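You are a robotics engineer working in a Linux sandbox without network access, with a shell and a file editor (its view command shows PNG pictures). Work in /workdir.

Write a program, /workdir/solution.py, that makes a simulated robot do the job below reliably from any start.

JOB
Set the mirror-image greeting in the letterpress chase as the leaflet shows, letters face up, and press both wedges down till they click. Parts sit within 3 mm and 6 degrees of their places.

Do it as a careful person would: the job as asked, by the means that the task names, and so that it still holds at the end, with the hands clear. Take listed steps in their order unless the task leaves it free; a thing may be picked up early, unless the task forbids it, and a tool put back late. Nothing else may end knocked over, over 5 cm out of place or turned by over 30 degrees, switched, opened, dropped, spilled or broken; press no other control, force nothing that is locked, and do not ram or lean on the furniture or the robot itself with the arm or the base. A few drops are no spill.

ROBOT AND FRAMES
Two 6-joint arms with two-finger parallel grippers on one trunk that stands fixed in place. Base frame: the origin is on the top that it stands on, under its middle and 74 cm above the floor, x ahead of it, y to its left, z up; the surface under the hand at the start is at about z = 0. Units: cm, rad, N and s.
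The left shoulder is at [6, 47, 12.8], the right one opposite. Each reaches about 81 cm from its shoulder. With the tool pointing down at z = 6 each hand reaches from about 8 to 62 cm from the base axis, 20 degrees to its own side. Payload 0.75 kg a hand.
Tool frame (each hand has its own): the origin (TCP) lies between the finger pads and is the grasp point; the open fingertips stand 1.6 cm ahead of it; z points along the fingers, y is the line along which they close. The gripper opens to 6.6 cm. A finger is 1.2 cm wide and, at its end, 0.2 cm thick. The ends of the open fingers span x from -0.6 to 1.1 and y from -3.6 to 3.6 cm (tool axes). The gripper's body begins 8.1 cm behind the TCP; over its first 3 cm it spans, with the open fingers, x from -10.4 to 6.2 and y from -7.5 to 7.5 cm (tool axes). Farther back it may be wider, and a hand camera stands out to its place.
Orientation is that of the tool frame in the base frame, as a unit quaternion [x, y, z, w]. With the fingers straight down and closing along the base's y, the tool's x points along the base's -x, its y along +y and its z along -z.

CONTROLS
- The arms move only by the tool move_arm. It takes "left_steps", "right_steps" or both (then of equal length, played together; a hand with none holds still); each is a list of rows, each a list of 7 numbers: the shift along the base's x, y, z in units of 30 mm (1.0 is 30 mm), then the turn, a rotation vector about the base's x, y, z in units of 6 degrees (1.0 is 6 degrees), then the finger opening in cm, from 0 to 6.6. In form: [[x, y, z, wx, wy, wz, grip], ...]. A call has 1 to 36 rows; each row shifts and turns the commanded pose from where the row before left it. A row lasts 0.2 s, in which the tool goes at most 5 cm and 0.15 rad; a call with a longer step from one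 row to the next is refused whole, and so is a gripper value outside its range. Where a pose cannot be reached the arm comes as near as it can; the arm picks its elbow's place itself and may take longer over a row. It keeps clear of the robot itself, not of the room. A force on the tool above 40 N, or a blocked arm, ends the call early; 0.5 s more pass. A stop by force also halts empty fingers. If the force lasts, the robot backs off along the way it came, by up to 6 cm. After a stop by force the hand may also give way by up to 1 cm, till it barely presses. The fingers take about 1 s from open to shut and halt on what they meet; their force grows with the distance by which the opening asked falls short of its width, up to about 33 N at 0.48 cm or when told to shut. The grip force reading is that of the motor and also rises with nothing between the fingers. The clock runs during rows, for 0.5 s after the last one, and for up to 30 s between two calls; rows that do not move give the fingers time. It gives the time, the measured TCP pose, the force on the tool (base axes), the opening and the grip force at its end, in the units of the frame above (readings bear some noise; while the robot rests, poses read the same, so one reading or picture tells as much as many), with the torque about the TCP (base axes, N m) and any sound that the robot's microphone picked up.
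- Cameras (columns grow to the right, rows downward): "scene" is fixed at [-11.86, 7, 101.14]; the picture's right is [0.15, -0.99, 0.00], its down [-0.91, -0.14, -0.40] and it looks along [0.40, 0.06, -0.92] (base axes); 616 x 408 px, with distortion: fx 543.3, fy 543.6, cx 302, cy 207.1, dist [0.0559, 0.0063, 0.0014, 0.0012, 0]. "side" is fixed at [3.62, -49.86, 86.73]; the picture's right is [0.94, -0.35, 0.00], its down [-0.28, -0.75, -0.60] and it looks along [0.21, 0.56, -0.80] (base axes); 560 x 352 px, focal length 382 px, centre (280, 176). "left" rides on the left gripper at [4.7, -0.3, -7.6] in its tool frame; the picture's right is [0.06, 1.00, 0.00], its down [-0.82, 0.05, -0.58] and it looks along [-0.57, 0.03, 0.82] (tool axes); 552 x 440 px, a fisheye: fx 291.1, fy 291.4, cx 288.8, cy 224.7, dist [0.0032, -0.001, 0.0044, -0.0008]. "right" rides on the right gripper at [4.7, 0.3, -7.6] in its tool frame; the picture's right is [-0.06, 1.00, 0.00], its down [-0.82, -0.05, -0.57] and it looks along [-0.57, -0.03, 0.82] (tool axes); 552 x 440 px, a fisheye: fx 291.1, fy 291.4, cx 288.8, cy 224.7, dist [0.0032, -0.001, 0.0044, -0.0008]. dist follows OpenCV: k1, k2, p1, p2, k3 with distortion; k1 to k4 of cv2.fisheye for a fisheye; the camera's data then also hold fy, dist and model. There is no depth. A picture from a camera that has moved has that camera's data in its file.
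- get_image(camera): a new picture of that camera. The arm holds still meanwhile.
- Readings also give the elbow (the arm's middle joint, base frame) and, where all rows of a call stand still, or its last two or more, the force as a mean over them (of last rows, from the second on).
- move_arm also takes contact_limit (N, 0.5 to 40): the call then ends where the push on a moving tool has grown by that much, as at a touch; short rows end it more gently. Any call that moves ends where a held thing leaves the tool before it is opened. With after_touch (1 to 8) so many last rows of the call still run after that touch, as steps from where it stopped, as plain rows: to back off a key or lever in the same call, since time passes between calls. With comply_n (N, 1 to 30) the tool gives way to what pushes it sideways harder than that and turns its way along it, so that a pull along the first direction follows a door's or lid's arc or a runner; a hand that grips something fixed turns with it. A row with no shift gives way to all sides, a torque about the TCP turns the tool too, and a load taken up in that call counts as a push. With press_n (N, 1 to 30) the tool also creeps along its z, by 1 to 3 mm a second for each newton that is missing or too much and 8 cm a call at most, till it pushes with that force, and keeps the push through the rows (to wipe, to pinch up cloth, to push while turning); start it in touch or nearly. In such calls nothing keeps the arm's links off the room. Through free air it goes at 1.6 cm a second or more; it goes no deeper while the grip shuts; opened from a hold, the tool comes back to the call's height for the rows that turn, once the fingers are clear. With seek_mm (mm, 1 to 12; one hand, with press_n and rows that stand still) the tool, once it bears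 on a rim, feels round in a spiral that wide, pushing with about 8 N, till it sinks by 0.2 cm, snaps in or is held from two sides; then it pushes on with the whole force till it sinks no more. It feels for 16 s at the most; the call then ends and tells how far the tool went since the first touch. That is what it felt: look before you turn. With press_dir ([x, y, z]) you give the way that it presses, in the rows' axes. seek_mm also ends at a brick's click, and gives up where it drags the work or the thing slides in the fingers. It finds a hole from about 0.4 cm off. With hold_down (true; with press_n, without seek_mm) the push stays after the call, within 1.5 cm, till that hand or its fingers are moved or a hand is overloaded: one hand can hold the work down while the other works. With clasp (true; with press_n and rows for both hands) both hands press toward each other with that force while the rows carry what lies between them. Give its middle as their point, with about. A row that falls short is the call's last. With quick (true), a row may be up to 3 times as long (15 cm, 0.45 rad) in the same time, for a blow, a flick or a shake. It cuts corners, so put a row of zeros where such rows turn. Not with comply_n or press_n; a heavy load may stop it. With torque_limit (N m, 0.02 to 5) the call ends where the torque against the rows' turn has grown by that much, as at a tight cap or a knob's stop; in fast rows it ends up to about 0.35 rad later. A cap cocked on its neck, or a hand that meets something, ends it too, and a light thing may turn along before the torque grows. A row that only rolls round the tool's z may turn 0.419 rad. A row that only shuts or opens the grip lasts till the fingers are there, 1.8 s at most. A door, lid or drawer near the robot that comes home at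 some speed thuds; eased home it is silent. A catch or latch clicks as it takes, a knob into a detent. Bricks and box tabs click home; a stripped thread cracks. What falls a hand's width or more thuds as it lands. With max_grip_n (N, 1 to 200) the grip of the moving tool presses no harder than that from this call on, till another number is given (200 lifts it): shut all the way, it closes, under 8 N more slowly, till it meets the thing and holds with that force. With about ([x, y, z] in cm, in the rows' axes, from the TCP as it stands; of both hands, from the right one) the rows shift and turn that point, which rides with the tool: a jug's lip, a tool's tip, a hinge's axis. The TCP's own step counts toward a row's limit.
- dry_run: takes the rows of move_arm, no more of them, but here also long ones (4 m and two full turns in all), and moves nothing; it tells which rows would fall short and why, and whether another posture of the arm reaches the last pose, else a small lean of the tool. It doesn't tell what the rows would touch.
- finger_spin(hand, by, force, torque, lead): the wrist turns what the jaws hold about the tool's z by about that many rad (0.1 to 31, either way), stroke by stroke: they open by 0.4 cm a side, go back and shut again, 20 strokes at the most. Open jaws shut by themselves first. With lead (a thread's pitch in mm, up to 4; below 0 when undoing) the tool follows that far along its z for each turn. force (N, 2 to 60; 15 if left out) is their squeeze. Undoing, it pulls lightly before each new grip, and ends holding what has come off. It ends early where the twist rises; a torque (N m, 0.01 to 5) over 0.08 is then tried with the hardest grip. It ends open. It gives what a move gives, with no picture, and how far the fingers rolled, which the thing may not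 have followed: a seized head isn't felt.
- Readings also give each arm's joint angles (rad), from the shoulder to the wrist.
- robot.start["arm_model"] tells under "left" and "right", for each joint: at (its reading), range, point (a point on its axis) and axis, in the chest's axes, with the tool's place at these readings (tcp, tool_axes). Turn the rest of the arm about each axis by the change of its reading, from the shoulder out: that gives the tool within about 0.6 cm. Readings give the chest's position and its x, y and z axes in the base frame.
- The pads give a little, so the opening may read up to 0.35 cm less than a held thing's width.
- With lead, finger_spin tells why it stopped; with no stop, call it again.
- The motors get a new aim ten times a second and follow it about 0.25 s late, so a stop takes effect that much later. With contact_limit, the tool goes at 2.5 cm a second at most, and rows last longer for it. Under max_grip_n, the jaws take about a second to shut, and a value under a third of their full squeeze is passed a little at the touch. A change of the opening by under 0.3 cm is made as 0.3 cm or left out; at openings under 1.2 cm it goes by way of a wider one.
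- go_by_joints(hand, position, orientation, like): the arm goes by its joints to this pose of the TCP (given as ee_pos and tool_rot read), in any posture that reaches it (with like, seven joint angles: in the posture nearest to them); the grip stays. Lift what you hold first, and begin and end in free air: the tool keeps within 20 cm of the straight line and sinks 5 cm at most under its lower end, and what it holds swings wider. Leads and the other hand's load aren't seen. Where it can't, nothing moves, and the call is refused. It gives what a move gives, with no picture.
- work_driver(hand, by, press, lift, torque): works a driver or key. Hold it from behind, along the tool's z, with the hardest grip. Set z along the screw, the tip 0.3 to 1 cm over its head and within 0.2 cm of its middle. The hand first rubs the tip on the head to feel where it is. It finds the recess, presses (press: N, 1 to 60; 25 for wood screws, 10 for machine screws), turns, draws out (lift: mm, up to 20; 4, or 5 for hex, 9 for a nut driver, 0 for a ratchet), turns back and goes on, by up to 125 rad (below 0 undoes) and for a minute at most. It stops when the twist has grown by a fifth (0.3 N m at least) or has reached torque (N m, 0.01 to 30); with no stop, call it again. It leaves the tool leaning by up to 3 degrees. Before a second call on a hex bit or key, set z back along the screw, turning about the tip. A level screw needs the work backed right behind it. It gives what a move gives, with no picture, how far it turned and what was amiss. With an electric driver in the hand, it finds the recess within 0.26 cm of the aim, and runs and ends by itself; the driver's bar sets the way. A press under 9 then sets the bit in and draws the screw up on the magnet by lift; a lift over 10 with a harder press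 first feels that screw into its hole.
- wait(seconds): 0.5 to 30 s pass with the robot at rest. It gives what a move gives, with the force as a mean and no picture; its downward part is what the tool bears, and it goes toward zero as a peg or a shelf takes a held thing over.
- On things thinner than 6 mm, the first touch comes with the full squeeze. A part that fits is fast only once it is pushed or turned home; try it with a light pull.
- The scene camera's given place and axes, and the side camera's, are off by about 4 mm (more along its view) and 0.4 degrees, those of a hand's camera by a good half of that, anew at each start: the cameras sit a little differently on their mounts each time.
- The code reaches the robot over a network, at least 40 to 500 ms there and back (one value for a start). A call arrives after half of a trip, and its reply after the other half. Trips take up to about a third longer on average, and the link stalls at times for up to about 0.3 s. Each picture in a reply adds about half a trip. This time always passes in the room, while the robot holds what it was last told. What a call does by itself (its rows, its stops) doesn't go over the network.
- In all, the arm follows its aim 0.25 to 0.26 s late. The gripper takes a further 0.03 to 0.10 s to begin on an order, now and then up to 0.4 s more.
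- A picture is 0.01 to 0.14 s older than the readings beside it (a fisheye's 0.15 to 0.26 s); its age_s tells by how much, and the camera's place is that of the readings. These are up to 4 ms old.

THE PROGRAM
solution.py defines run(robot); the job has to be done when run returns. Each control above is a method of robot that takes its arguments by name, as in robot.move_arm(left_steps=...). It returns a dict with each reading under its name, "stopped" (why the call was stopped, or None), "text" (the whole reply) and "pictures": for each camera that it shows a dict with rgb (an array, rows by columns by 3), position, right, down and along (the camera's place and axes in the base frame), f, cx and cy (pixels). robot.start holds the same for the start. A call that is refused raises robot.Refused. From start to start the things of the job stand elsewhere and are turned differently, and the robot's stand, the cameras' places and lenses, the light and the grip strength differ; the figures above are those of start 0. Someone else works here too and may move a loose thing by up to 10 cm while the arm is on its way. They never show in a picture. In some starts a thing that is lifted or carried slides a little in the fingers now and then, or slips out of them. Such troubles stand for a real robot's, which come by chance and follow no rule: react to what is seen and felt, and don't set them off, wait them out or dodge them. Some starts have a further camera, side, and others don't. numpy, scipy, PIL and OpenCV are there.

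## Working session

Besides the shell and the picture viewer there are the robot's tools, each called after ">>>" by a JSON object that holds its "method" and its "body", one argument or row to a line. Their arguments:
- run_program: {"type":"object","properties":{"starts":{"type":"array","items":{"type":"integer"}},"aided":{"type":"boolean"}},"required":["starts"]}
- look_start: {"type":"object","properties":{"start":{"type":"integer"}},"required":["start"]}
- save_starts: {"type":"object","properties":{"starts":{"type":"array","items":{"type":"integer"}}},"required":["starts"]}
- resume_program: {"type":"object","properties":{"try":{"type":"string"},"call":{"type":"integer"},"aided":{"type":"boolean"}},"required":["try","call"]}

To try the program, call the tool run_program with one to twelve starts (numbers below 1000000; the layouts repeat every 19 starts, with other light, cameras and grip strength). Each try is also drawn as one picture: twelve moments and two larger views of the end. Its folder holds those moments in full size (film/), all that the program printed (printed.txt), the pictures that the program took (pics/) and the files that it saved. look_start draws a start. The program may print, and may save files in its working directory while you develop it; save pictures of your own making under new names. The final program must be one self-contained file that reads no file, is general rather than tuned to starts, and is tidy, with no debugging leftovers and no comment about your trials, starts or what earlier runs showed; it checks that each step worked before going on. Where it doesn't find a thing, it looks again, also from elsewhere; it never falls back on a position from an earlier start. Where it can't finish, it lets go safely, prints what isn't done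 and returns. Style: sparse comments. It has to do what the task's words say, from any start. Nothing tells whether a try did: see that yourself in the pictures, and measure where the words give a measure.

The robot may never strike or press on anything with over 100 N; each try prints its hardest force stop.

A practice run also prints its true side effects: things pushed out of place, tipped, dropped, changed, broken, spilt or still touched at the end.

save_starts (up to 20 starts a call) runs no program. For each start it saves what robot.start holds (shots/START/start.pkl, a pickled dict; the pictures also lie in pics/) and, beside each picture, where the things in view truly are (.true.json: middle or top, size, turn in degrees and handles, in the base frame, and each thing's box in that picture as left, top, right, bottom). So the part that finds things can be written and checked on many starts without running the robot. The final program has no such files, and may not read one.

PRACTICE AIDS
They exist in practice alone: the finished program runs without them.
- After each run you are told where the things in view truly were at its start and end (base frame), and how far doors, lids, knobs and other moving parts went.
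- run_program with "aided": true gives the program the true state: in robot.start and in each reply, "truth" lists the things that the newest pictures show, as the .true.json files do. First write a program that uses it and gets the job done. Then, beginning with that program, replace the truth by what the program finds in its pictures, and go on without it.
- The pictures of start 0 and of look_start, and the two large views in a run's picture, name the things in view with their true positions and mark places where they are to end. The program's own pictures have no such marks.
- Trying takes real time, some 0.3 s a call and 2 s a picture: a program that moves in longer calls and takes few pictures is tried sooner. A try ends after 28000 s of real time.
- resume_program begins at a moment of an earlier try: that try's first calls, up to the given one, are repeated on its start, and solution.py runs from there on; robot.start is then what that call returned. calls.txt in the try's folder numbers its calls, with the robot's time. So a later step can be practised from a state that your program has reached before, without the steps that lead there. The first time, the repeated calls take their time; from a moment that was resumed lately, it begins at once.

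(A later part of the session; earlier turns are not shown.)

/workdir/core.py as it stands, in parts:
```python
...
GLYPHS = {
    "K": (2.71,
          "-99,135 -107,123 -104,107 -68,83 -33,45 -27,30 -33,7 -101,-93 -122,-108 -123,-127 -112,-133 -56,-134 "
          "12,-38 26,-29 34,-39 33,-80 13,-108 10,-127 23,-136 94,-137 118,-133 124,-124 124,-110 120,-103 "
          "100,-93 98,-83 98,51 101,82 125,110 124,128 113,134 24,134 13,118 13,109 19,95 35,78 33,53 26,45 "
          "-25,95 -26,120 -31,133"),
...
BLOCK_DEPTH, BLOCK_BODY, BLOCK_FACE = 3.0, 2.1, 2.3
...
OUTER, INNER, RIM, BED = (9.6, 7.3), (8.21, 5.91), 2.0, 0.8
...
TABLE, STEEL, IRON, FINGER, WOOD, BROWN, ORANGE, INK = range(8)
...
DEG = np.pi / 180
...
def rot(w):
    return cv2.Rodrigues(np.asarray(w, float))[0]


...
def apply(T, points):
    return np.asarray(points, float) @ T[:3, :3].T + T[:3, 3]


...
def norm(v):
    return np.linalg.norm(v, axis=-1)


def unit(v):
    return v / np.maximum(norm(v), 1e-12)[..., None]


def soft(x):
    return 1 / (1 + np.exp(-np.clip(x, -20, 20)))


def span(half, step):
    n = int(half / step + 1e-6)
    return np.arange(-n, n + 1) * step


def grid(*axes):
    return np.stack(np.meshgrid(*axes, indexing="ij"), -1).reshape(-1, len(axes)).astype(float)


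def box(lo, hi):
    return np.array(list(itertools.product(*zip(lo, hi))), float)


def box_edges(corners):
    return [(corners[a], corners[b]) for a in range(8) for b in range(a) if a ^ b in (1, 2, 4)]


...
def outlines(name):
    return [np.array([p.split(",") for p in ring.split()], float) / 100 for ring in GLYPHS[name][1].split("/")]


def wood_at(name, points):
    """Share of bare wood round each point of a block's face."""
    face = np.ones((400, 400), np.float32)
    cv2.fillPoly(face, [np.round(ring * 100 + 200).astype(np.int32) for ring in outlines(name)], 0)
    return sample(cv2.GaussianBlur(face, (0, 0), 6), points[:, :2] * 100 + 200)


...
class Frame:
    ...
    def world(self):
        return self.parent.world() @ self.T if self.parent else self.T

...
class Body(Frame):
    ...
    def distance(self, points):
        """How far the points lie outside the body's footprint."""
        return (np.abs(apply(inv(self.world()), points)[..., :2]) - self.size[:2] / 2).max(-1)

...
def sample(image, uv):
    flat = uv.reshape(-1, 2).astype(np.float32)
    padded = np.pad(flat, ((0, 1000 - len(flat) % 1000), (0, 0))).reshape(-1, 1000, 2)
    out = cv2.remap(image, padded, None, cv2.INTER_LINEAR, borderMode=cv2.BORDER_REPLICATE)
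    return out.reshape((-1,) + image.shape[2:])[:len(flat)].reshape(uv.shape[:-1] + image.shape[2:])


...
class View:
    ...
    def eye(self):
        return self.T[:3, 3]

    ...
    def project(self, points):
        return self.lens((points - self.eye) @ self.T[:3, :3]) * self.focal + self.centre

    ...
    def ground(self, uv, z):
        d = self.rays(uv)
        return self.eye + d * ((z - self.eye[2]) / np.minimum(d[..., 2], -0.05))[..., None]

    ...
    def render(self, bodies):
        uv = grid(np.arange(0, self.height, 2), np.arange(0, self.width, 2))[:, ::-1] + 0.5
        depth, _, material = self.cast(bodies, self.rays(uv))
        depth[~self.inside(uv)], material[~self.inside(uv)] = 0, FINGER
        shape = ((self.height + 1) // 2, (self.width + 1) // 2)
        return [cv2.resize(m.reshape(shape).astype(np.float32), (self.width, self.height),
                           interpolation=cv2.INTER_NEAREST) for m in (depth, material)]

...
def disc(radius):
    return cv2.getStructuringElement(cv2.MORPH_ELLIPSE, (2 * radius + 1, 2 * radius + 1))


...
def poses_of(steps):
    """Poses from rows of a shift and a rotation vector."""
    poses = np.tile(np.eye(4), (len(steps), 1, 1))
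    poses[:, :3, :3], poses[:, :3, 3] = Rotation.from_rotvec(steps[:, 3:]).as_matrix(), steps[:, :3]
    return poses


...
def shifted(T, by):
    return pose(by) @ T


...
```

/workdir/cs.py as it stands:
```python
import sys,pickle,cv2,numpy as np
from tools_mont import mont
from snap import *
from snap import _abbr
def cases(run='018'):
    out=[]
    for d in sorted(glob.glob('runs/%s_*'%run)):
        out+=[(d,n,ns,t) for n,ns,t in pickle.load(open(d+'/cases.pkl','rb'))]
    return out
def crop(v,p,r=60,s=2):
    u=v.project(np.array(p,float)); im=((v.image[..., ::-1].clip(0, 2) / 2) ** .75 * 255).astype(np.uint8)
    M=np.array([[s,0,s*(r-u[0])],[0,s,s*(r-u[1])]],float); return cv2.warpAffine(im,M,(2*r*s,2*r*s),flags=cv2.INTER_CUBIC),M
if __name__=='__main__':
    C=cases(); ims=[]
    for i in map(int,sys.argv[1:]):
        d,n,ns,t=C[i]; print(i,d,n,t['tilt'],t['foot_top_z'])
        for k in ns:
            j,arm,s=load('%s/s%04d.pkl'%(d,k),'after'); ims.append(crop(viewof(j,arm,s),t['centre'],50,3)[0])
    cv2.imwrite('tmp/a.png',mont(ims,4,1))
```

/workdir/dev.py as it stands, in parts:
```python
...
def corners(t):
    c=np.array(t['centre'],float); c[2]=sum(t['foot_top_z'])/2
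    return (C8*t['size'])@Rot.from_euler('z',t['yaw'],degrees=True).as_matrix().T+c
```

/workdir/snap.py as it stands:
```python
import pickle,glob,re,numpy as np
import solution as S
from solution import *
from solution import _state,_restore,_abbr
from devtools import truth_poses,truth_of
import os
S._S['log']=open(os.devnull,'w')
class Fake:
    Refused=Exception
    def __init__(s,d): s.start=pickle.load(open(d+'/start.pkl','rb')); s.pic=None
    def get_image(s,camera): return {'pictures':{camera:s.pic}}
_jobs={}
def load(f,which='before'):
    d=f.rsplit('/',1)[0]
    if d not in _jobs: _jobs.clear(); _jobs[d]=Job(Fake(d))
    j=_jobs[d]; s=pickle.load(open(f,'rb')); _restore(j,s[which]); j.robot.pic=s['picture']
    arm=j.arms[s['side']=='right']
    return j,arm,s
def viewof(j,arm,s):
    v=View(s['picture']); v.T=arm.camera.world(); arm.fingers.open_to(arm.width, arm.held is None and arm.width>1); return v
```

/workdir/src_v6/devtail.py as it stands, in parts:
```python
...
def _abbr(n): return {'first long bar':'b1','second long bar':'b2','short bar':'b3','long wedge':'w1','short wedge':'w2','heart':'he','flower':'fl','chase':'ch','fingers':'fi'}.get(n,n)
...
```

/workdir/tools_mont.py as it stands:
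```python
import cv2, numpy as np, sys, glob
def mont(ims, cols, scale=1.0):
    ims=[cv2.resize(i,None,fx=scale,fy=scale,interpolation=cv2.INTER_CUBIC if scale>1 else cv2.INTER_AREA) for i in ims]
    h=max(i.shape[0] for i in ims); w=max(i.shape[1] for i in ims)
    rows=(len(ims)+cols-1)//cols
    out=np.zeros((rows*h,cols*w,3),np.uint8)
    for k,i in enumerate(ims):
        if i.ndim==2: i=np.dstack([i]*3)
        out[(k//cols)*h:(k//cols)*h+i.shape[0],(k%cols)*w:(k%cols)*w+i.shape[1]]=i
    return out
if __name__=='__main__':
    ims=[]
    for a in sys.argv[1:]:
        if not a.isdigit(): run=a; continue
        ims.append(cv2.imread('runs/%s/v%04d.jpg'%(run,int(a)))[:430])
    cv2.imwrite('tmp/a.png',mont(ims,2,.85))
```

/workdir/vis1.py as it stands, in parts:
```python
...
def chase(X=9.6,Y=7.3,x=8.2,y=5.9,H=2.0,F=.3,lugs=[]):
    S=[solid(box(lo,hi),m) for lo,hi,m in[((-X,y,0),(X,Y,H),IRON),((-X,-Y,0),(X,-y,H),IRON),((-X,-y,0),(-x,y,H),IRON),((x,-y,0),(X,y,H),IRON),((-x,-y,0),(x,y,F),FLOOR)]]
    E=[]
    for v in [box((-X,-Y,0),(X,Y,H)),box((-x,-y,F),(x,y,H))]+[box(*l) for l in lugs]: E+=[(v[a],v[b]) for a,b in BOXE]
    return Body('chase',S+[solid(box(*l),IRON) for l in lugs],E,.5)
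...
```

View /workdir/tmp/a.png

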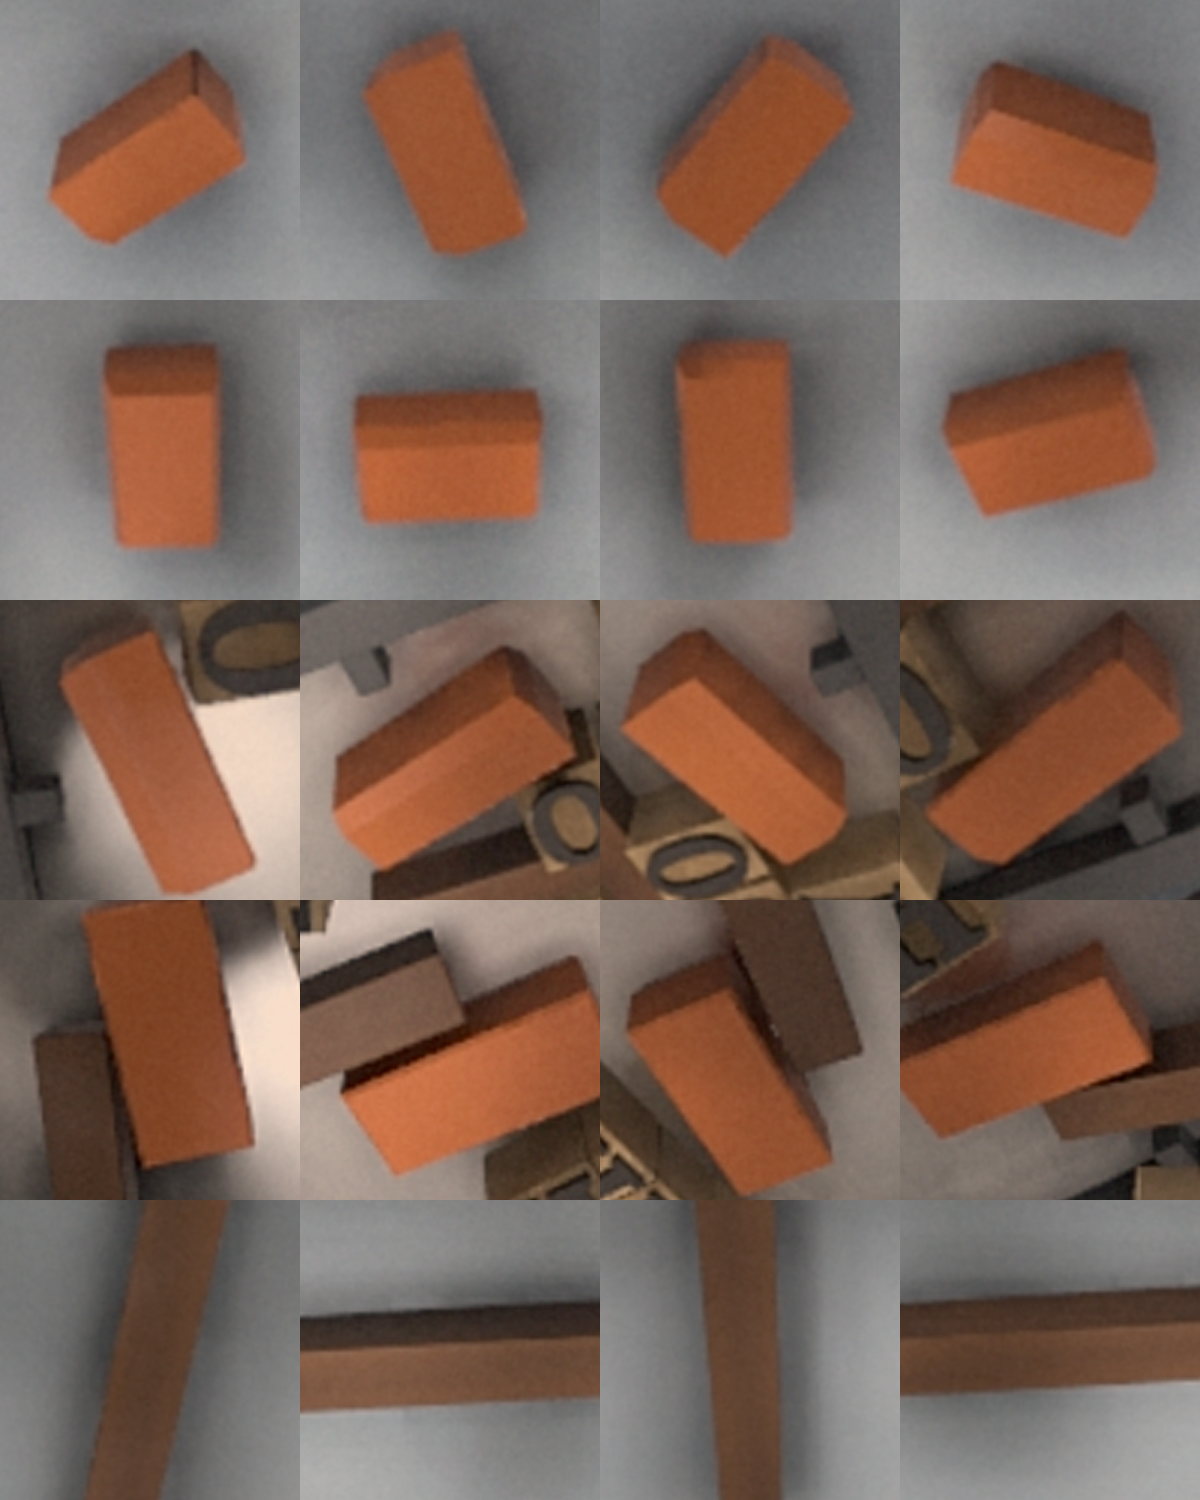

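```bash
cd /workdir && cat > loc.py <<'E'
import sys,time
from cs import *
TURNS = poses_of(np.c_[np.zeros((24, 3)), Rotation.create_group("O").as_rotvec()])
def surface(corners, count):
    shape = ConvexHull(corners)
    a, b, c = corners[shape.simplices].transpose(1, 0, 2)
    areas = np.cumsum(norm(np.cross(b - a, c - a)))
    i = np.searchsorted(areas, (np.arange(count) + 0.5) / count * areas[-1])
    u, v = (np.arange(count) * np.array([[0.754878], [0.56984]]) % 1)[..., None]
    return a[i] + np.sqrt(u) * ((b - a)[i] + v * (c - b)[i]), shape.equations[i, :3] * areas[-1] / 2 / count
def shape_of(part,ch=(0.3,0.7)):
    x,y,z=part.size*[.5,.5,1]
    c=box((-x,-y,0),(x,y,z))
    if part.material==ORANGE: c=np.r_[box((-x,-y,ch[1]),(x,y,z)), box((ch[0]-x,ch[0]-y,0),(x-ch[0],y-ch[0],z))]
    return c
class Hunt:
    def __init__(s,part,views):
        s.part=part; s.rng=np.random.default_rng(0)
        s.mid=Z*part.size[2]/2
        s.corners=shape_of(part)-s.mid
        s.points,s.areas=surface(s.corners,1600)
        s.own=np.ones(len(s.points))
        if part.name in GLYPHS:
            top=s.points[:,2]>s.mid[2]-1e-3
            s.own[top]=wood_at(part.name,s.points[top]); s.points[top&(s.own<.5),2]+=0.15
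        s.views=views
    def rate(s,poses,k=1):
        pts=(s.points[::k]@poses[:,:3,:3].transpose(0,2,1)+poses[:,None,:3,3]).astype(np.float32)
        ar=(s.areas[::k]@poses[:,:3,:3].transpose(0,2,1)).astype(np.float32)*k
        tot=0
        for view,maps in s.views:
            ray=pts-view.eye.astype(np.float32); d=norm(ray)
            depth,seen,miss=np.moveaxis(sample(maps,view.project(pts)),-1,0)
            w=np.maximum(-(ray*ar).sum(-1),0)*400/d**3*soft((depth-d+0.3)/0.05)
            tot=tot+(w*(miss-np.abs(seen-s.own[::k]))).sum(1)
        return tot
    def climb(s,poses,sd,k,rounds,n=16,shrink=.8):
        best=s.rate(poses,k); i=np.arange(len(poses))
        for r in range(rounds):
            st=poses_of((s.rng.normal(size=(len(poses)*n,6))*sd*shrink**r*(s.rng.random((len(poses)*n,6))<.6))).reshape(-1,n,4,4)
            c=st@poses[:,None]; c[...,:3,3]=poses[:,None,:3,3]+st[...,:3,3]
            sc=s.rate(c.reshape(-1,4,4),k).reshape(-1,n); j=sc.argmax(1); up=sc[i,j]>best
            poses=np.where(up[:,None,None],c[i,j],poses); best=np.maximum(best,sc[i,j])
        o=np.argsort(-best); return best[o],poses[o]
def maps_of(j,arm,v,part):
    bodies=[b for b in j.bodies() if b is not part]
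    depth,material=v.render(bodies+[arm.fingers])
    looks=dict(v.looks); looks[WOOD]=looks[INK]-looks[BROWN]-looks[ORANGE]
    seen=looks[part.material]
    expected=np.float32(material==part.material)
    if part.material==WOOD:
        for b in bodies:
            if b.name in GLYPHS:
                cv2.fillPoly(expected,[np.int32(v.project(apply(b.world(),np.c_[r,np.full(len(r),BLOCK_FACE)])).round()) for r in outlines(b.name)],0)
    miss=np.abs(seen-cv2.GaussianBlur(expected,(0,0),1))
    return np.dstack([depth,seen,miss]).astype(np.float32)
def getviews(i):
    d,n,ns,t=C[i]; V=[]
    for k in ns:
        j,arm,s=load('%s/s%04d.pkl'%(d,k),'after'); v=viewof(j,arm,s); V.append((v,maps_of(j,arm,v,j.parts[n])))
    return j,j.parts[n],V,t
def locate(j,part,V,spot):
    h=Hunt(part,V); rng=h.rng
    pts=[]
    for v,m in V:
        uv=np.argwhere(cv2.erode(np.uint8((m[...,2]>.7)&(m[...,1]>.7)&(m[...,0]>9)),disc(2)))[:,::-1].astype(float)
        if len(uv): pts.append(v.ground(uv[rng.integers(len(uv),size=1000)],rng.uniform(.8,5,1000)))
    pts=np.concatenate(pts); pts=pts[norm(pts-spot)<14]
    P=np.tile(np.eye(4),(len(pts),1,1)); P[:,:3,3]=pts
    P[:,:3,:3]=Rotation.from_rotvec(Z*rng.uniform(0,7,(len(pts),1))).as_matrix()@TURNS[rng.integers(24,size=len(pts)),:3,:3]
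    P=P[np.argsort(-h.rate(P,16))[:40]]
    sd=np.array([1,1,1,*[2/part.size.max()]*3])
    sc,P=h.climb(P,sd*.7,8,10)
    sc,P=h.climb(P[0]@TURNS,sd*.3,4,8)
    sc,P=h.climb(P[:8],sd*.12,1,10)
    return h,sc,P
C=cases()
if __name__=='__main__':
  ims=[]
  for i in (map(int,sys.argv[1:]) if sys.argv[1:] else range(len(C))):
    j,part,V,t=getviews(i); t0=time.time()
    h,sc,P=locate(j,part,V,np.array(t['centre'])+[3,-3,0])
    T=P[0]; tilt=lambda T:np.arccos(np.clip(T[2,2],-1,1))/DEG
    other=[(s,tilt(Q)) for s,Q in zip(sc,P) if Q[:3,2]@T[:3,2]<.7][:1]
    z=apply(T,h.corners)[:,2]
    print(i,_abbr(part.name),'true t%d'%t['tilt'],t['foot_top_z'],'est t%d z%.2f %.2f'%(tilt(T),z.min(),z.max()),'d%.2f'%norm((T[:3,3]-t['centre'])[:2]),'sc%.1f /%.2f'%(sc[0],sc[0]/norm(h.areas).sum()),['%.1f t%d'%o for o in other],'%.0fs'%(time.time()-t0),flush=True)
    if sys.argv[1:]:
      for v,m in V:
        im,M=crop(v,T[:3,3],75,2); c=v.project(apply(T,box(-part.size/2,part.size/2)))@M[:,:2].T+M[:,2]
        for a,b in box_edges(c): cv2.line(im,tuple(np.int32(a)),tuple(np.int32(b)),(0,255,0),1)
        ims.append(im)
      ims[-1]=cv2.warpAffine(np.uint8(np.dstack([m[...,2]*0,m[...,1],m[...,2]]).clip(0,1)*255),M,(300,300))
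  if ims: cv2.imwrite('tmp/a.png',mont(ims,4,1))
E
timeout 570 python loc.py
```

```text
Traceback (most recent call last):
  File "/workdir/loc.py", line 86, in <module>
    print(i,_abbr(part.name),'true t%d'%t['tilt'],t['foot_top_z'],'est t%d z%.2f %.2f'%(tilt(T),z.min(),z.max()),'d%.2f'%norm((T[:3,3]-t['centre'])[:2]),'sc%.1f /%.2f'%(sc[0],sc[0]/norm(h.areas).sum()),['%.1f t%d'%o for o in other],'%.0fs'%(time.time()-t0),flush=True)
            ^^^^^
NameError: name '_abbr' is not defined
```

```bash
cd /workdir && sed -i 's/^from cs import \*/from cs import *\nfrom snap import _abbr/' loc.py && timeout 570 python loc.py
```

```text
0 w1 true t0 [3.1, 5.2] est t1 z2.93 5.16 d0.37 sc64.5 /1.19 ['63.4 t175'] 3s
1 w2 true t0 [0.0, 2.1] est t3 z-0.25 2.09 d0.44 sc40.7 /0.92 ['39.7 t168'] 3s
2 w1 true t0 [0.0, 2.1] est t14 z-0.30 2.50 d0.36 sc46.0 /0.85 ['45.7 t153'] 3s
3 w2 true t0 [0.0, 2.1] est t3 z-0.07 2.23 d0.58 sc39.6 /0.90 ['38.5 t172'] 3s
4 T true t90 [0.0, 2.0] est t96 z-0.16 2.15 d0.24 sc20.0 /0.61 ['19.3 t174'] 3s
5 b1 true t12 [0.8, 4.0] est t85 z0.89 3.92 d0.36 sc86.1 /1.03 ['85.8 t93'] 3s
6 w1 true t90 [0.8, 3.2] est t107 z0.88 3.65 d0.30 sc52.8 /0.97 ['49.8 t168'] 2s
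7 he true t0 [0.0, 2.3] est t84 z-1.11 2.26 d11.53 sc15.7 /0.39 ['15.4 t76'] 2s
8 U true t90 [0.0, 2.2] est t88 z-0.06 2.23 d0.29 sc16.3 /0.46 ['14.7 t90'] 2s
9 O true t180 [0.0, 2.3] est t93 z0.15 2.40 d0.34 sc23.0 /0.67 ['22.8 t176'] 2s
10 b2 true t90 [0.0, 1.6] est t85 z-0.23 1.54 d0.38 sc79.0 /0.95 ['78.9 t174'] 3s
11 w2 true t0 [0.0, 2.1] est t2 z-0.13 2.15 d0.34 sc40.4 /0.92 ['38.6 t176'] 3s
12 Y true t0 [0.8, 3.1] est t3 z0.82 3.13 d0.27 sc10.4 /0.29 ['3.5 t89'] 3s
13 b2 true t0 [0.8, 2.4] est t166 z-0.02 4.38 d11.44 sc57.4 /0.69 ['57.2 t97'] 2s
14 w1 true t90 [0.8, 3.2] est t97 z0.68 3.53 d0.18 sc50.9 /0.93 ['49.7 t87'] 3s
15 fl true t90 [0.0, 2.9] est t87 z-0.19 2.97 d0.25 sc14.2 /0.34 ['10.2 t86'] 2s
16 b3 true t0 [0.0, 1.6] est t86 z-0.09 1.65 d0.30 sc57.9 /0.90 ['57.6 t5'] 3s
17 w2 true t90 [0.0, 2.4] est t90 z-0.16 2.29 d0.16 sc37.7 /0.85 ['36.9 t93'] 3s
18 U true t180 [0.8, 3.1] est t93 z0.90 3.39 d0.09 sc17.3 /0.49 ['17.2 t173'] 3s
19 b2 true t99 [0.0, 5.3] est t87 z0.35 5.39 d0.26 sc69.3 /0.83 ['69.2 t163'] 3s
20 w1 true t90 [0.8, 3.2] est t102 z0.67 3.94 d0.21 sc43.4 /0.80 ['43.1 t80'] 3s
21 O true t180 [0.0, 2.3] est t92 z0.05 2.52 d0.15 sc15.8 /0.46 ['15.2 t172'] 3s
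22 Y true t0 [0.0, 2.3] est t76 z-0.90 2.63 d10.50 sc11.3 /0.32 ['10.7 t165'] 3s
23 fl true t0 [0.0, 2.3] est t53 z-3.46 0.49 d11.51 sc2.2 /0.05 ['2.1 t131'] 3s
24 b3 true t90 [0.0, 1.6] est t80 z-0.14 1.78 d0.06 sc49.4 /0.77 ['49.3 t102'] 3s
25 w2 true t90 [0.0, 2.4] est t94 z-0.15 2.50 d0.12 sc36.1 /0.82 ['34.5 t86'] 3s
26 O true t90 [0.0, 2.1] est t93 z-0.18 2.21 d0.12 sc14.7 /0.43 ['14.7 t85'] 3s
27 b2 true t0 [0.8, 2.4] est t89 z1.97 4.17 d8.48 sc68.8 /0.83 ['68.8 t177'] 3s
28 w1 true t2 [2.0, 4.3] est t1 z1.99 4.19 d0.23 sc58.3 /1.07 ['56.6 t175'] 3s
29 Y true t90 [0.0, 2.2] est t91 z-0.04 2.35 d0.45 sc12.5 /0.35 ['12.3 t76'] 2s
30 fl true t90 [0.0, 2.9] est t99 z-0.92 2.52 d10.90 sc8.9 /0.21 ['8.2 t71'] 3s
31 b3 true t0 [0.0, 1.6] est t93 z-0.35 1.66 d0.17 sc51.9 /0.81 ['51.9 t84'] 3s
32 w2 true t180 [0.0, 2.1] est t178 z-0.05 2.19 d0.30 sc41.2 /0.93 ['41.0 t0'] 2s
33 he true t18 [2.4, 5.7] est t16 z2.36 5.47 d0.48 sc11.3 /0.28 [] 3s
34 b2 true t0 [0.8, 2.4] est t100 z0.69 4.40 d6.33 sc83.9 /1.01 ['83.5 t165'] 3s
35 w1 true t0 [3.1, 5.2] est t2 z2.94 5.26 d0.46 sc63.0 /1.16 ['61.7 t169'] 3s
36 U true t90 [0.0, 2.2] est t89 z-0.21 2.41 d0.54 sc13.1 /0.37 ['12.3 t82'] 2s
37 O true t180 [0.0, 2.3] est t84 z-0.30 2.34 d0.89 sc22.3 /0.65 ['21.9 t168'] 2s
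38 w2 true t180 [0.0, 2.1] est t0 z-0.43 1.70 d0.37 sc37.2 /0.84 ['36.1 t94'] 3s
39 T true t0 [2.0, 4.3] est t2 z2.03 4.26 d0.84 sc9.7 /0.29 ['3.8 t84'] 2s
40 b1 true t8 [0.8, 4.0] est t93 z0.83 4.04 d0.80 sc94.4 /1.14 ['94.3 t172'] 3s
41 w1 true t0 [0.8, 2.9] est t3 z0.68 3.10 d0.76 sc57.3 /1.05 ['55.7 t177'] 3s
42 he true t0 [0.0, 2.3] est t19 z1.39 4.70 d17.07 sc1.9 /0.05 ['1.9 t153'] 3s
43 U true t90 [0.0, 2.2] est t92 z-0.10 2.30 d0.86 sc13.7 /0.39 ['12.2 t84'] 3s
44 O true t90 [0.0, 2.1] est t97 z-0.24 2.54 d0.79 sc15.8 /0.46 ['15.3 t159'] 2s
45 b2 true t90 [0.0, 1.6] est t93 z-0.13 1.76 d0.87 sc79.8 /0.96 ['79.6 t88'] 3s
46 w2 true t90 [0.0, 2.4] est t91 z-0.09 2.54 d0.80 sc35.0 /0.79 ['34.4 t95'] 3s
```

```bash
cd /workdir && timeout 570 python loc.py 7 23 30 42 21 | cut -c1-100
```

```text
7 he true t0 [0.0, 2.3] est t84 z-1.11 2.26 d11.53 sc15.7 /0.39 ['15.4 t76'] 3s
23 fl true t0 [0.0, 2.3] est t53 z-3.46 0.49 d11.51 sc2.2 /0.05 ['2.1 t131'] 3s
30 fl true t90 [0.0, 2.9] est t99 z-0.92 2.52 d10.90 sc8.9 /0.21 ['8.2 t71'] 3s
42 he true t0 [0.0, 2.3] est t19 z1.39 4.70 d17.07 sc1.9 /0.05 ['1.9 t153'] 3s
21 O true t180 [0.0, 2.3] est t92 z0.05 2.52 d0.15 sc15.8 /0.46 ['15.2 t172'] 3s
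```

View /workdir/tmp/a.png

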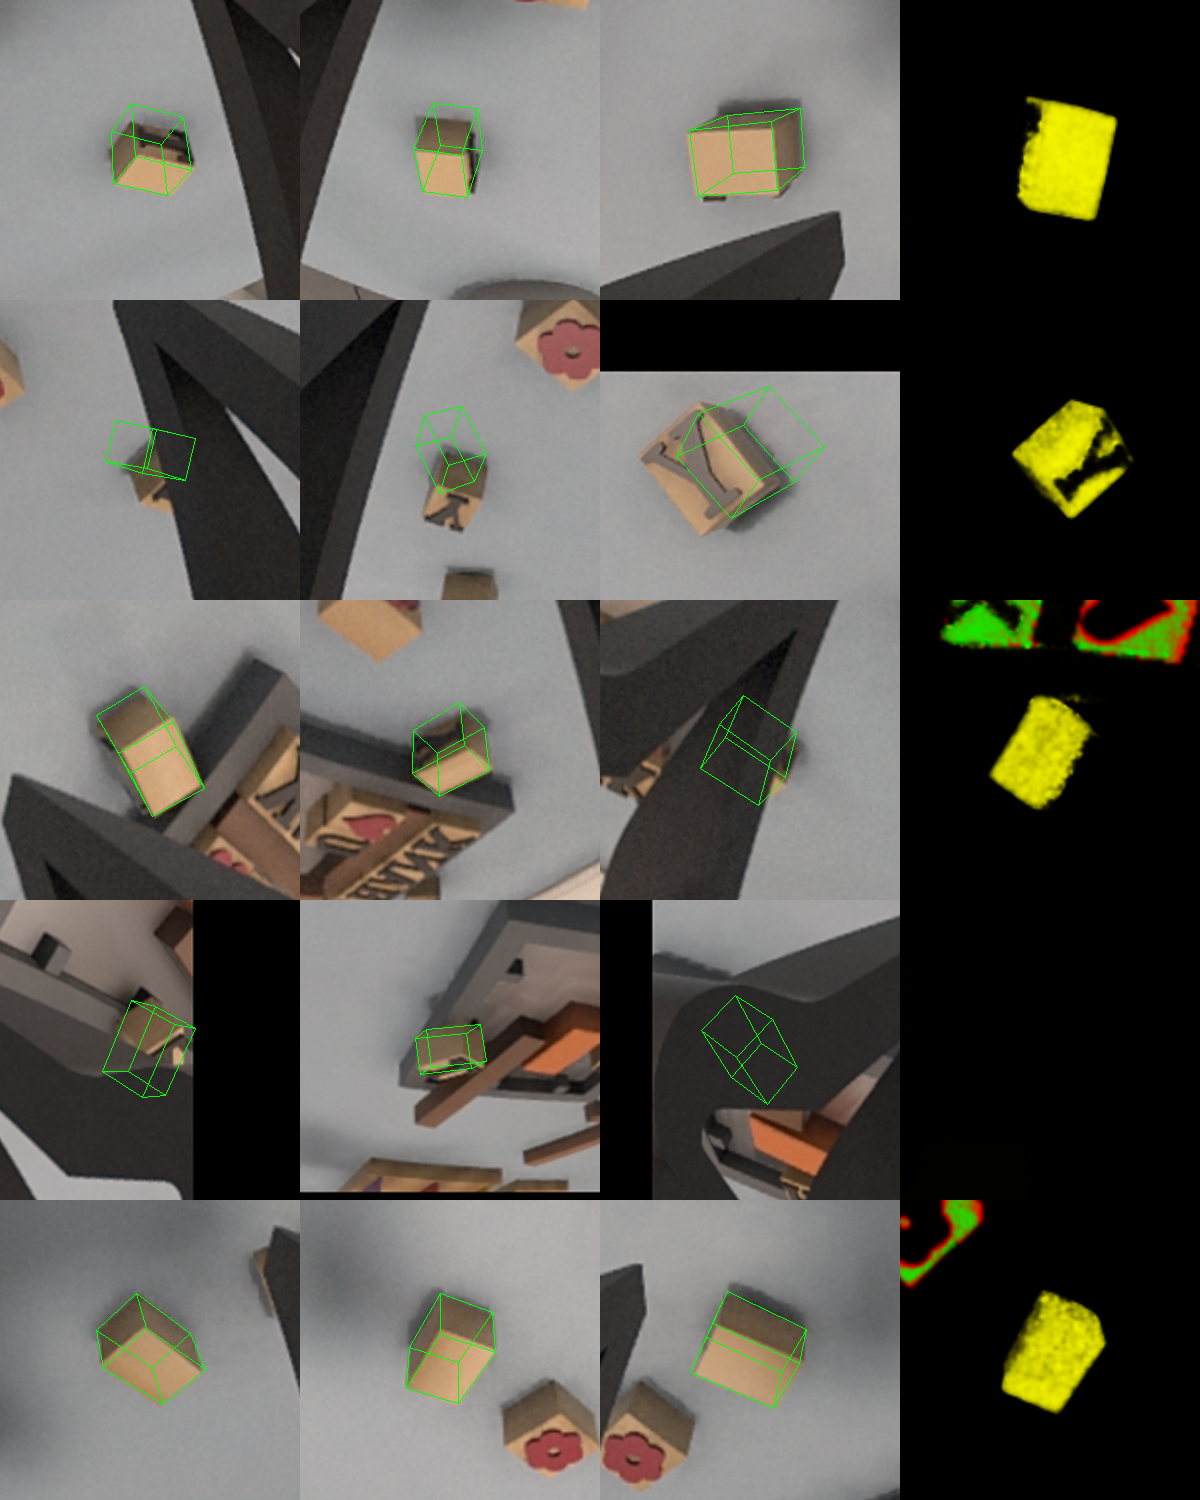

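```bash
cd /workdir && cat > loc2.py <<'E'
from loc import *
from snap import _abbr
for i in [4,8,9,12,15,18,21,26,29,33,36,39,43,5,10,16,24,31,40,45,0,2,17,32,38,46]:
    j,part,V,t=getviews(i)
    h,sc,P=locate(j,part,V,np.array(t['centre'])); T=P[0]
    rows=[]
    for v,m in V:
        pts=apply(T,h.points*0.8); a=unit(h.areas)@T[:3,:3].T; f=(unit(v.eye-pts)*a).sum(1); uv=v.project(pts)
        ok=(f>.3)&(sample(m[...,0],uv)>norm(pts-v.eye)-.5)&((h.areas[:,2]<1e-3)|(part.material!=WOOD))
        rows.append(np.c_[sample(v.light,uv),sample(v.warmth,uv),sample(v.hue,uv),a[:,2]][ok])
    r=np.concatenate(rows); o='%2d %s'%(i,_abbr(part.name))
    for m in (r[:,3]>.7,r[:,3]<.7):
        if m.any(): o+=' | '+' '.join('%s'%np.percentile(r[m,k],[10,50,90]) for k in range(3))
    print(o,flush=True)
E
timeout 570 python loc2.py
```

```text
 4 T | [0.74 1.   1.19] [0.66 0.68 0.7 ] [-0.04 -0.03 -0.02] | [0.37 0.58 0.88] [0.56 0.6  0.66] [-0.04 -0.03 -0.02]
 8 U | [0.73 0.88 1.11] [0.71 0.74 0.8 ] [-0.04 -0.03 -0.02] | [0.34 0.41 0.67] [0.57 0.62 0.76] [-0.03 -0.02 -0.01]
 9 O | [0.76 1.05 1.15] [0.65 0.71 0.79] [-0.04 -0.03 -0.03] | [0.48 0.57 1.06] [0.52 0.6  0.73] [-0.04 -0.03 -0.02]
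12 Y | [0.31 0.4  0.61] [0.59 0.67 0.78] [-0.03 -0.02 -0.  ]
15 fl | [0.65 0.73 1.04] [0.65 0.7  0.74] [-0.03 -0.02 -0.02] | [0.44 0.47 0.7 ] [0.52 0.58 0.66] [-0.03 -0.02 -0.01]
18 U | [0.55 0.64 0.79] [0.72 0.77 0.81] [-0.04 -0.03 -0.02] | [0.34 0.45 0.81] [0.57 0.69 0.75] [-0.03 -0.02 -0.01]
21 O | [0.65 0.98 1.11] [0.62 0.67 0.74] [-0.04 -0.03 -0.02] | [0.42 0.49 0.92] [0.53 0.58 0.7 ] [-0.03 -0.02 -0.01]
26 O | [0.88 1.1  1.22] [0.67 0.69 0.72] [-0.04 -0.03 -0.02] | [0.31 0.49 0.77] [0.5  0.65 0.7 ] [-0.03 -0.02  0.  ]
29 Y | [0.81 1.05 1.12] [0.66 0.7  0.74] [-0.03 -0.02 -0.02] | [0.24 0.52 1.02] [0.44 0.62 0.73] [-0.03 -0.02  0.01]
33 he | [0.43 0.59 0.69] [0.7  0.74 0.84] [-0.04 -0.03 -0.01]
36 U | [0.56 0.71 0.9 ] [0.68 0.75 0.81] [-0.04 -0.03 -0.02] | [0.33 0.44 0.74] [0.49 0.6  0.74] [-0.03 -0.02  0.  ]
39 T | [0.45 0.56 0.83] [0.53 0.6  0.64] [-0.02 -0.02 -0.01]
43 U | [0.9  1.   1.11] [0.66 0.69 0.77] [-0.03 -0.02 -0.02] | [0.3  0.48 0.64] [0.55 0.6  0.76] [-0.03 -0.02 -0.01]
 5 b1 | [0.38 0.47 0.63] [0.74 0.9  0.98] [0.05 0.06 0.07] | [0.24 0.33 0.44] [0.83 0.94 1.03] [0.03 0.05 0.08]
10 b2 | [0.33 0.38 0.53] [0.76 0.81 0.86] [0.06 0.07 0.08] | [0.19 0.27 0.35] [0.4  0.69 0.8 ] [0.06 0.07 0.09]
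16 b3 | [0.35 0.41 0.51] [0.71 0.76 0.82] [0.06 0.07 0.08] | [0.22 0.26 0.37] [0.42 0.58 0.74] [0.06 0.08 0.1 ]
24 b3 | [0.31 0.41 0.6 ] [0.56 0.73 0.79] [0.06 0.08 0.09] | [0.21 0.34 0.57] [0.22 0.49 0.69] [0.05 0.08 0.09]
31 b3 | [0.34 0.46 0.53] [0.71 0.77 0.82] [0.07 0.08 0.09] | [0.17 0.24 0.41] [0.36 0.56 0.73] [0.07 0.09 0.12]
40 b1 | [0.29 0.36 0.46] [0.66 0.74 0.84] [0.06 0.08 0.09] | [0.14 0.2  0.31] [0.61 0.73 0.85] [0.06 0.08 0.11]
45 b2 | [0.29 0.45 0.62] [0.69 0.8  0.87] [0.06 0.08 0.09] | [0.21 0.3  0.4 ] [0.48 0.62 0.76] [0.07 0.09 0.1 ]
 0 w1 | [0.5  0.62 0.82] [1.17 1.31 1.38] [0.1  0.12 0.14] | [0.29 0.39 0.63] [1.21 1.36 1.55] [0.06 0.1  0.14]
 2 w1 | [0.5  0.71 0.82] [1.24 1.29 1.44] [0.1  0.11 0.12] | [0.41 0.61 0.79] [1.   1.25 1.38] [0.11 0.12 0.16]
17 w2 | [0.52 0.57 0.67] [1.35 1.41 1.52] [0.08 0.1  0.12] | [0.35 0.45 0.65] [1.02 1.16 1.3 ] [0.13 0.15 0.17]
32 w2 | [0.57 0.65 0.72] [1.3  1.46 1.49] [0.1  0.11 0.14] | [0.4  0.53 0.67] [1.2  1.37 1.48] [0.1  0.12 0.15]
38 w2 | [0.46 0.54 0.65] [1.3  1.35 1.38] [0.1  0.11 0.12] | [0.34 0.42 0.52] [0.97 1.18 1.31] [0.12 0.14 0.16]
46 w2 | [0.59 0.68 0.81] [1.16 1.37 1.48] [0.1  0.12 0.15] | [0.33 0.41 0.65] [0.89 1.19 1.29] [0.14 0.15 0.17]
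```

```bash
cd /workdir && python - <<'E'
s=open('loc.py').read()
s=s.replace("looks[WOOD]=looks[INK]-looks[BROWN]-looks[ORANGE]","looks[WOOD]=looks[INK]*soft((0.025-v.hue)/0.008); looks[BROWN]=np.maximum(looks[INK]-looks[WOOD]-looks[ORANGE],0)")
s=s.replace("norm(pts-spot)<14","norm(pts-spot)<6").replace("np.array(t['centre'])+[3,-3,0]","np.array(t['centre'])")
s=s.replace("""    sc,P=h.climb(P[0]@TURNS,sd*.3,4,8)
    sc,P=h.climb(P[:8],sd*.12,1,10)
""","""    sc,P=h.climb(P[0]@TURNS,sd*.3,4,8)
    sc,P=h.climb(P[:8],sd*.12,2,8)
    for v,m in V:
        h.views=[(v,m)]; sh=grid(span(.3,.05),span(.3,.05),[0])@v.T[:3,:3].T
        Q=np.tile(P[0],(len(sh),1,1)); Q[:,:3,3]+=sh
        v.T=shifted(v.T,-sh[h.rate(Q,2).argmax()])
    h.views=V
    free,F=h.climb(P[:1],sd*.08,1,10); h.free=free[0]
    Q=F[0]@TURNS
    up=np.abs(F[0][2,:3]).argmax(); axis=F[0][:3,up]*np.sign(F[0][2,up])
    Q[:,:3,:3]=rot(np.cross(axis,Z))@Q[:,:3,:3]
    floor=BED*(j.chase.distance(F[0][:3,3])<0)
    for q in Q: q[2,3]+=floor-apply(q,h.points)[:,2].min()
    sc,P=h.climb(Q,sd*.15*[1,1,0,0,0,1],1,7)
    h.F=F[0]
""")
s=s.replace("'sc%.1f /%.2f'%(sc[0],sc[0]/norm(h.areas).sum())","'sc%.1f /%.2f free %.1f t%d'%(sc[0],sc[0]/norm(h.areas).sum(),h.free,tilt(h.F))")
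open('loc.py','w').write(s)
E
timeout 570 python loc.py
```

```text
0 w1 true t0 [3.1, 5.2] est t0 z0.80 2.90 d0.70 sc31.9 /0.59 free 64.6 t1 ['31.9 t90'] 5s
1 w2 true t0 [0.0, 2.1] est t0 z-0.00 2.10 d0.41 sc40.0 /0.90 free 40.7 t3 ['38.4 t89'] 4s
2 w1 true t0 [0.0, 2.1] est t0 z-0.00 2.13 d0.36 sc45.8 /0.84 free 46.4 t24 ['44.4 t89'] 4s
3 w2 true t0 [0.0, 2.1] est t0 z-0.00 2.10 d0.60 sc40.8 /0.92 free 40.9 t5 ['39.5 t89'] 5s
4 T true t90 [0.0, 2.0] est t90 z-0.00 2.00 d0.24 sc30.4 /0.92 free 31.0 t96 ['29.7 t179'] 5s
5 b1 true t12 [0.8, 4.0] est t179 z0.80 2.41 d0.45 sc67.3 /0.81 free 83.9 t83 ['67.3 t0'] 4s
6 w1 true t90 [0.8, 3.2] est t90 z0.80 3.21 d0.38 sc51.3 /0.94 free 53.9 t104 ['49.5 t89'] 5s
7 he true t0 [0.0, 2.3] est t0 z-0.00 2.10 d0.31 sc17.1 /0.42 free 17.2 t1 ['2.0 t179'] 4s
8 U true t90 [0.0, 2.2] est t90 z-0.00 2.24 d0.31 sc30.9 /0.87 free 31.0 t92 ['29.6 t179'] 4s
9 O true t180 [0.0, 2.3] est t179 z0.15 2.25 d0.35 sc34.7 /1.01 free 35.1 t177 ['32.8 t90'] 4s
10 b2 true t90 [0.0, 1.6] est t89 z-0.00 1.60 d0.41 sc81.4 /0.98 free 82.5 t96 ['81.3 t90'] 4s
11 w2 true t0 [0.0, 2.1] est t0 z-0.00 2.10 d0.35 sc40.8 /0.92 free 41.3 t1 ['39.0 t89'] 5s
12 Y true t0 [0.8, 3.1] est t0 z0.80 2.90 d0.23 sc19.7 /0.56 free 18.6 t178 ['18.7 t179'] 4s
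13 b2 true t0 [0.8, 2.4] est t90 z-0.00 1.62 d11.35 sc23.3 /0.28 free 44.6 t77 ['23.0 t179'] 4s
14 w1 true t90 [0.8, 3.2] est t90 z0.80 3.20 d0.18 sc50.4 /0.93 free 51.0 t97 ['48.9 t89'] 4s
15 fl true t90 [0.0, 2.9] est t90 z-0.00 2.87 d0.26 sc31.5 /0.75 free 31.5 t90 ['25.9 t89'] 5s
16 b3 true t0 [0.0, 1.6] est t89 z-0.00 1.60 d0.31 sc58.2 /0.91 free 58.2 t97 ['58.0 t90'] 4s
17 w2 true t90 [0.0, 2.4] est t89 z-0.00 2.40 d0.22 sc37.1 /0.84 free 37.8 t89 ['36.5 t90'] 4s
18 U true t180 [0.8, 3.1] est t179 z0.95 3.05 d0.01 sc32.7 /0.92 free 34.0 t178 ['30.6 t90'] 4s
19 b2 true t99 [0.0, 5.3] est t90 z-0.00 1.66 d0.45 sc15.3 /0.18 free 69.5 t83 ['15.0 t89'] 4s
20 w1 true t90 [0.8, 3.2] est t90 z0.80 3.20 d0.13 sc42.4 /0.78 free 44.4 t100 ['40.4 t0'] 5s
21 O true t180 [0.0, 2.3] est t179 z0.15 2.25 d0.15 sc29.4 /0.86 free 29.9 t174 ['28.0 t90'] 4s
22 Y true t0 [0.0, 2.3] est t0 z-0.00 2.10 d0.16 sc19.1 /0.54 free 19.2 t2 ['15.9 t90'] 4s
23 fl true t0 [0.0, 2.3] est t0 z-0.00 2.10 d0.15 sc13.4 /0.32 free 13.6 t3 ['-3.2 t179'] 4s
24 b3 true t90 [0.0, 1.6] est t89 z-0.00 1.60 d0.09 sc49.5 /0.77 free 49.8 t168 ['49.4 t90'] 4s
25 w2 true t90 [0.0, 2.4] est t90 z0.00 2.40 d0.12 sc36.0 /0.81 free 36.3 t95 ['34.4 t89'] 4s
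26 O true t90 [0.0, 2.1] est t179 z0.15 2.25 d0.17 sc27.9 /0.81 free 28.0 t178 ['27.9 t90'] 4s
27 b2 true t0 [0.8, 2.4] est t89 z0.80 2.40 d8.35 sc47.0 /0.57 free 67.8 t177 ['46.9 t179'] 4s
28 w1 true t2 [2.0, 4.3] est t89 z-0.00 5.40 d0.28 sc32.3 /0.59 free 58.2 t1 ['31.3 t90'] 5s
29 Y true t90 [0.0, 2.2] est t90 z-0.00 2.23 d0.42 sc28.2 /0.80 free 28.5 t92 ['27.2 t179'] 4s
30 fl true t90 [0.0, 2.9] est t89 z-0.00 2.87 d0.39 sc29.1 /0.70 free 29.3 t87 ['23.6 t90'] 4s
31 b3 true t0 [0.0, 1.6] est t90 z-0.00 1.60 d0.21 sc51.7 /0.81 free 52.6 t96 ['51.3 t179'] 4s
32 w2 true t180 [0.0, 2.1] est t179 z-0.00 2.10 d0.30 sc41.3 /0.93 free 41.1 t178 ['36.0 t90'] 4s
33 he true t18 [2.4, 5.7] est t179 z0.95 3.07 d0.49 sc7.6 /0.19 free 21.3 t17 ['6.2 t89'] 4s
34 b2 true t0 [0.8, 2.4] est t89 z0.80 2.42 d6.37 sc56.8 /0.68 free 83.5 t82 ['56.8 t90'] 4s
35 w1 true t0 [3.1, 5.2] est t90 z0.80 6.20 d0.63 sc30.7 /0.56 free 63.2 t0 ['30.5 t89'] 4s
36 U true t90 [0.0, 2.2] est t90 z-0.00 2.24 d0.47 sc25.8 /0.73 free 26.0 t91 ['25.4 t89'] 4s
37 O true t180 [0.0, 2.3] est t89 z-0.00 2.12 d0.80 sc33.8 /0.99 free 33.9 t87 ['33.2 t179'] 4s
38 w2 true t180 [0.0, 2.1] est t179 z-0.00 2.11 d0.41 sc36.5 /0.83 free 37.2 t16 ['32.9 t89'] 4s
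39 T true t0 [2.0, 4.3] est t89 z0.80 3.80 d0.76 sc17.5 /0.53 free 25.3 t1 ['17.3 t90'] 4s
40 b1 true t8 [0.8, 4.0] est t90 z0.80 2.41 d0.70 sc70.7 /0.85 free 94.5 t95 ['70.4 t0'] 4s
41 w1 true t0 [0.8, 2.9] est t0 z0.80 2.90 d0.76 sc57.2 /1.05 free 57.5 t3 ['53.6 t89'] 4s
42 he true t0 [0.0, 2.3] est t0 z-0.00 2.10 d0.76 sc14.0 /0.35 free 14.1 t1 ['-2.2 t179'] 4s
43 U true t90 [0.0, 2.2] est t90 z-0.00 2.24 d0.83 sc29.2 /0.82 free 29.1 t98 ['27.6 t179'] 4s
44 O true t90 [0.0, 2.1] est t90 z-0.00 2.12 d0.82 sc29.7 /0.87 free 29.8 t92 ['28.5 t179'] 4s
45 b2 true t90 [0.0, 1.6] est t89 z-0.00 1.60 d0.85 sc80.2 /0.96 free 80.5 t173 ['79.9 t179'] 4s
46 w2 true t90 [0.0, 2.4] est t90 z-0.00 2.40 d0.76 sc35.5 /0.80 free 35.4 t91 ['34.1 t89'] 5s
```

```bash
cd /workdir && python - <<'E'
s=open('loc.py').read()
s=s.replace("import sys,time","import sys,time,os\nVAR=os.environ.get('VAR','')")
s=s.replace("    seen=looks[part.material]\n","""    if 'a' in VAR: looks[WOOD]=soft((v.warmth-.42)/.05)*soft((0.025-v.hue)/0.008)
    if 'c' in VAR: looks[WOOD]=soft((v.wood/np.maximum(v.light,.05)-.5)/.015)*soft((0.025-v.hue)/0.008)
    seen=looks[part.material]
""")
s=s.replace("np.abs(seen-s.own[::k]))","np.abs(seen-s.own[::k])*(1+('b' in VAR)*(1-s.own[::k])))")
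s=s.replace("    other=[(s,tilt(Q))","""    if os.environ.get('BRIEF'):
        ok=np.array([abs(tilt(Q)-t['tilt'])<30 for Q in P]); print('%d:t%d:%.1f'%(i,t['tilt'],sc[ok].max()-sc[~ok].max()),end=' ',flush=True); continue
    other=[(s,tilt(Q))""")
open('loc.py','w').write(s)
E
for v in "x a" "ab c"; do for w in $v; do (VAR=$w BRIEF=1 OMP_NUM_THREADS=1 python loc.py 4 7 8 9 12 15 18 21 22 26 29 36 37 43 44 > tmp/var_$w.txt; echo >> tmp/var_$w.txt) & done; wait; done; tail tmp/var_*.txt
```

```text
==> tmp/var_a.txt <==
4:t90:1.4 7:t0:15.1 8:t90:1.8 9:t180:1.3 12:t0:3.6 15:t90:9.9 18:t180:1.4 21:t180:0.3 22:t0:3.7 26:t90:0.5 29:t90:1.5 36:t90:2.2 37:t180:-0.5 43:t90:2.1 44:t90:1.5 

==> tmp/var_ab.txt <==
4:t90:1.1 7:t0:14.5 8:t90:1.4 9:t180:1.6 12:t0:2.3 15:t90:9.7 18:t180:2.1 21:t180:0.6 22:t0:1.3 26:t90:0.6 29:t90:1.0 36:t90:2.0 37:t180:-0.9 43:t90:1.7 44:t90:1.4 

==> tmp/var_c.txt <==
4:t90:0.8 7:t0:15.0 8:t90:1.4 9:t180:1.6 12:t0:3.6 15:t90:10.7 18:t180:1.8 21:t180:1.3 22:t0:3.6 26:t90:0.3 29:t90:1.3 36:t90:1.8 37:t180:-0.5 43:t90:2.0 44:t90:1.4 

==> tmp/var_x.txt <==
4:t90:0.7 7:t0:15.1 8:t90:1.3 9:t180:1.9 12:t0:1.0 15:t90:11.0 18:t180:2.1 21:t180:1.4 22:t0:3.2 26:t90:-0.0 29:t90:1.1 36:t90:1.5 37:t180:-0.6 43:t90:1.6 44:t90:1.2 
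```

```bash
cd /workdir && sed -i 's/    for v,m in V:\n        h.views/XX/' loc.py && python - <<'E'
s=open('loc.py').read()
s=s.replace("    for v,m in V:\n        h.views=[(v,m)]","    for v,m in V*('n' not in VAR):\n        h.views=[(v,m)]")
s=s.replace("looks[BROWN]=np.maximum(looks[INK]-looks[WOOD]-looks[ORANGE],0)","")
open('loc.py','w').write(s)
E
for w in a an; do (VAR=$w BRIEF=1 OMP_NUM_THREADS=1 python loc.py 1 2 3 4 6 8 9 11 12 14 17 18 20 21 22 25 26 29 32 36 37 38 41 43 44 46 > tmp/var_$w.txt; echo >> tmp/var_$w.txt) & done; wait; tail tmp/var_a.txt tmp/var_an.txt
```

```text
==> tmp/var_a.txt <==
1:t0:1.6 2:t0:1.4 3:t0:1.3 4:t90:1.4 6:t90:3.0 8:t90:1.8 9:t180:1.3 11:t0:1.9 12:t0:3.6 14:t90:2.8 17:t90:2.2 18:t180:1.4 20:t90:2.0 21:t180:0.3 22:t0:3.7 25:t90:2.5 26:t90:0.5 29:t90:1.5 32:t180:5.3 36:t90:2.2 37:t180:-0.5 38:t180:3.6 41:t0:3.6 43:t90:2.1 44:t90:1.5 46:t90:2.0 

==> tmp/var_an.txt <==
1:t0:1.7 2:t0:1.4 3:t0:1.5 4:t90:0.9 6:t90:1.9 8:t90:1.5 9:t180:1.4 11:t0:2.4 12:t0:3.8 14:t90:2.8 17:t90:2.1 18:t180:1.6 20:t90:2.5 21:t180:0.4 22:t0:3.3 25:t90:2.4 26:t90:0.2 29:t90:1.4 32:t180:4.2 36:t90:1.9 37:t180:-0.8 38:t180:2.7 41:t0:3.7 43:t90:1.9 44:t90:1.5 46:t90:1.9 
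```

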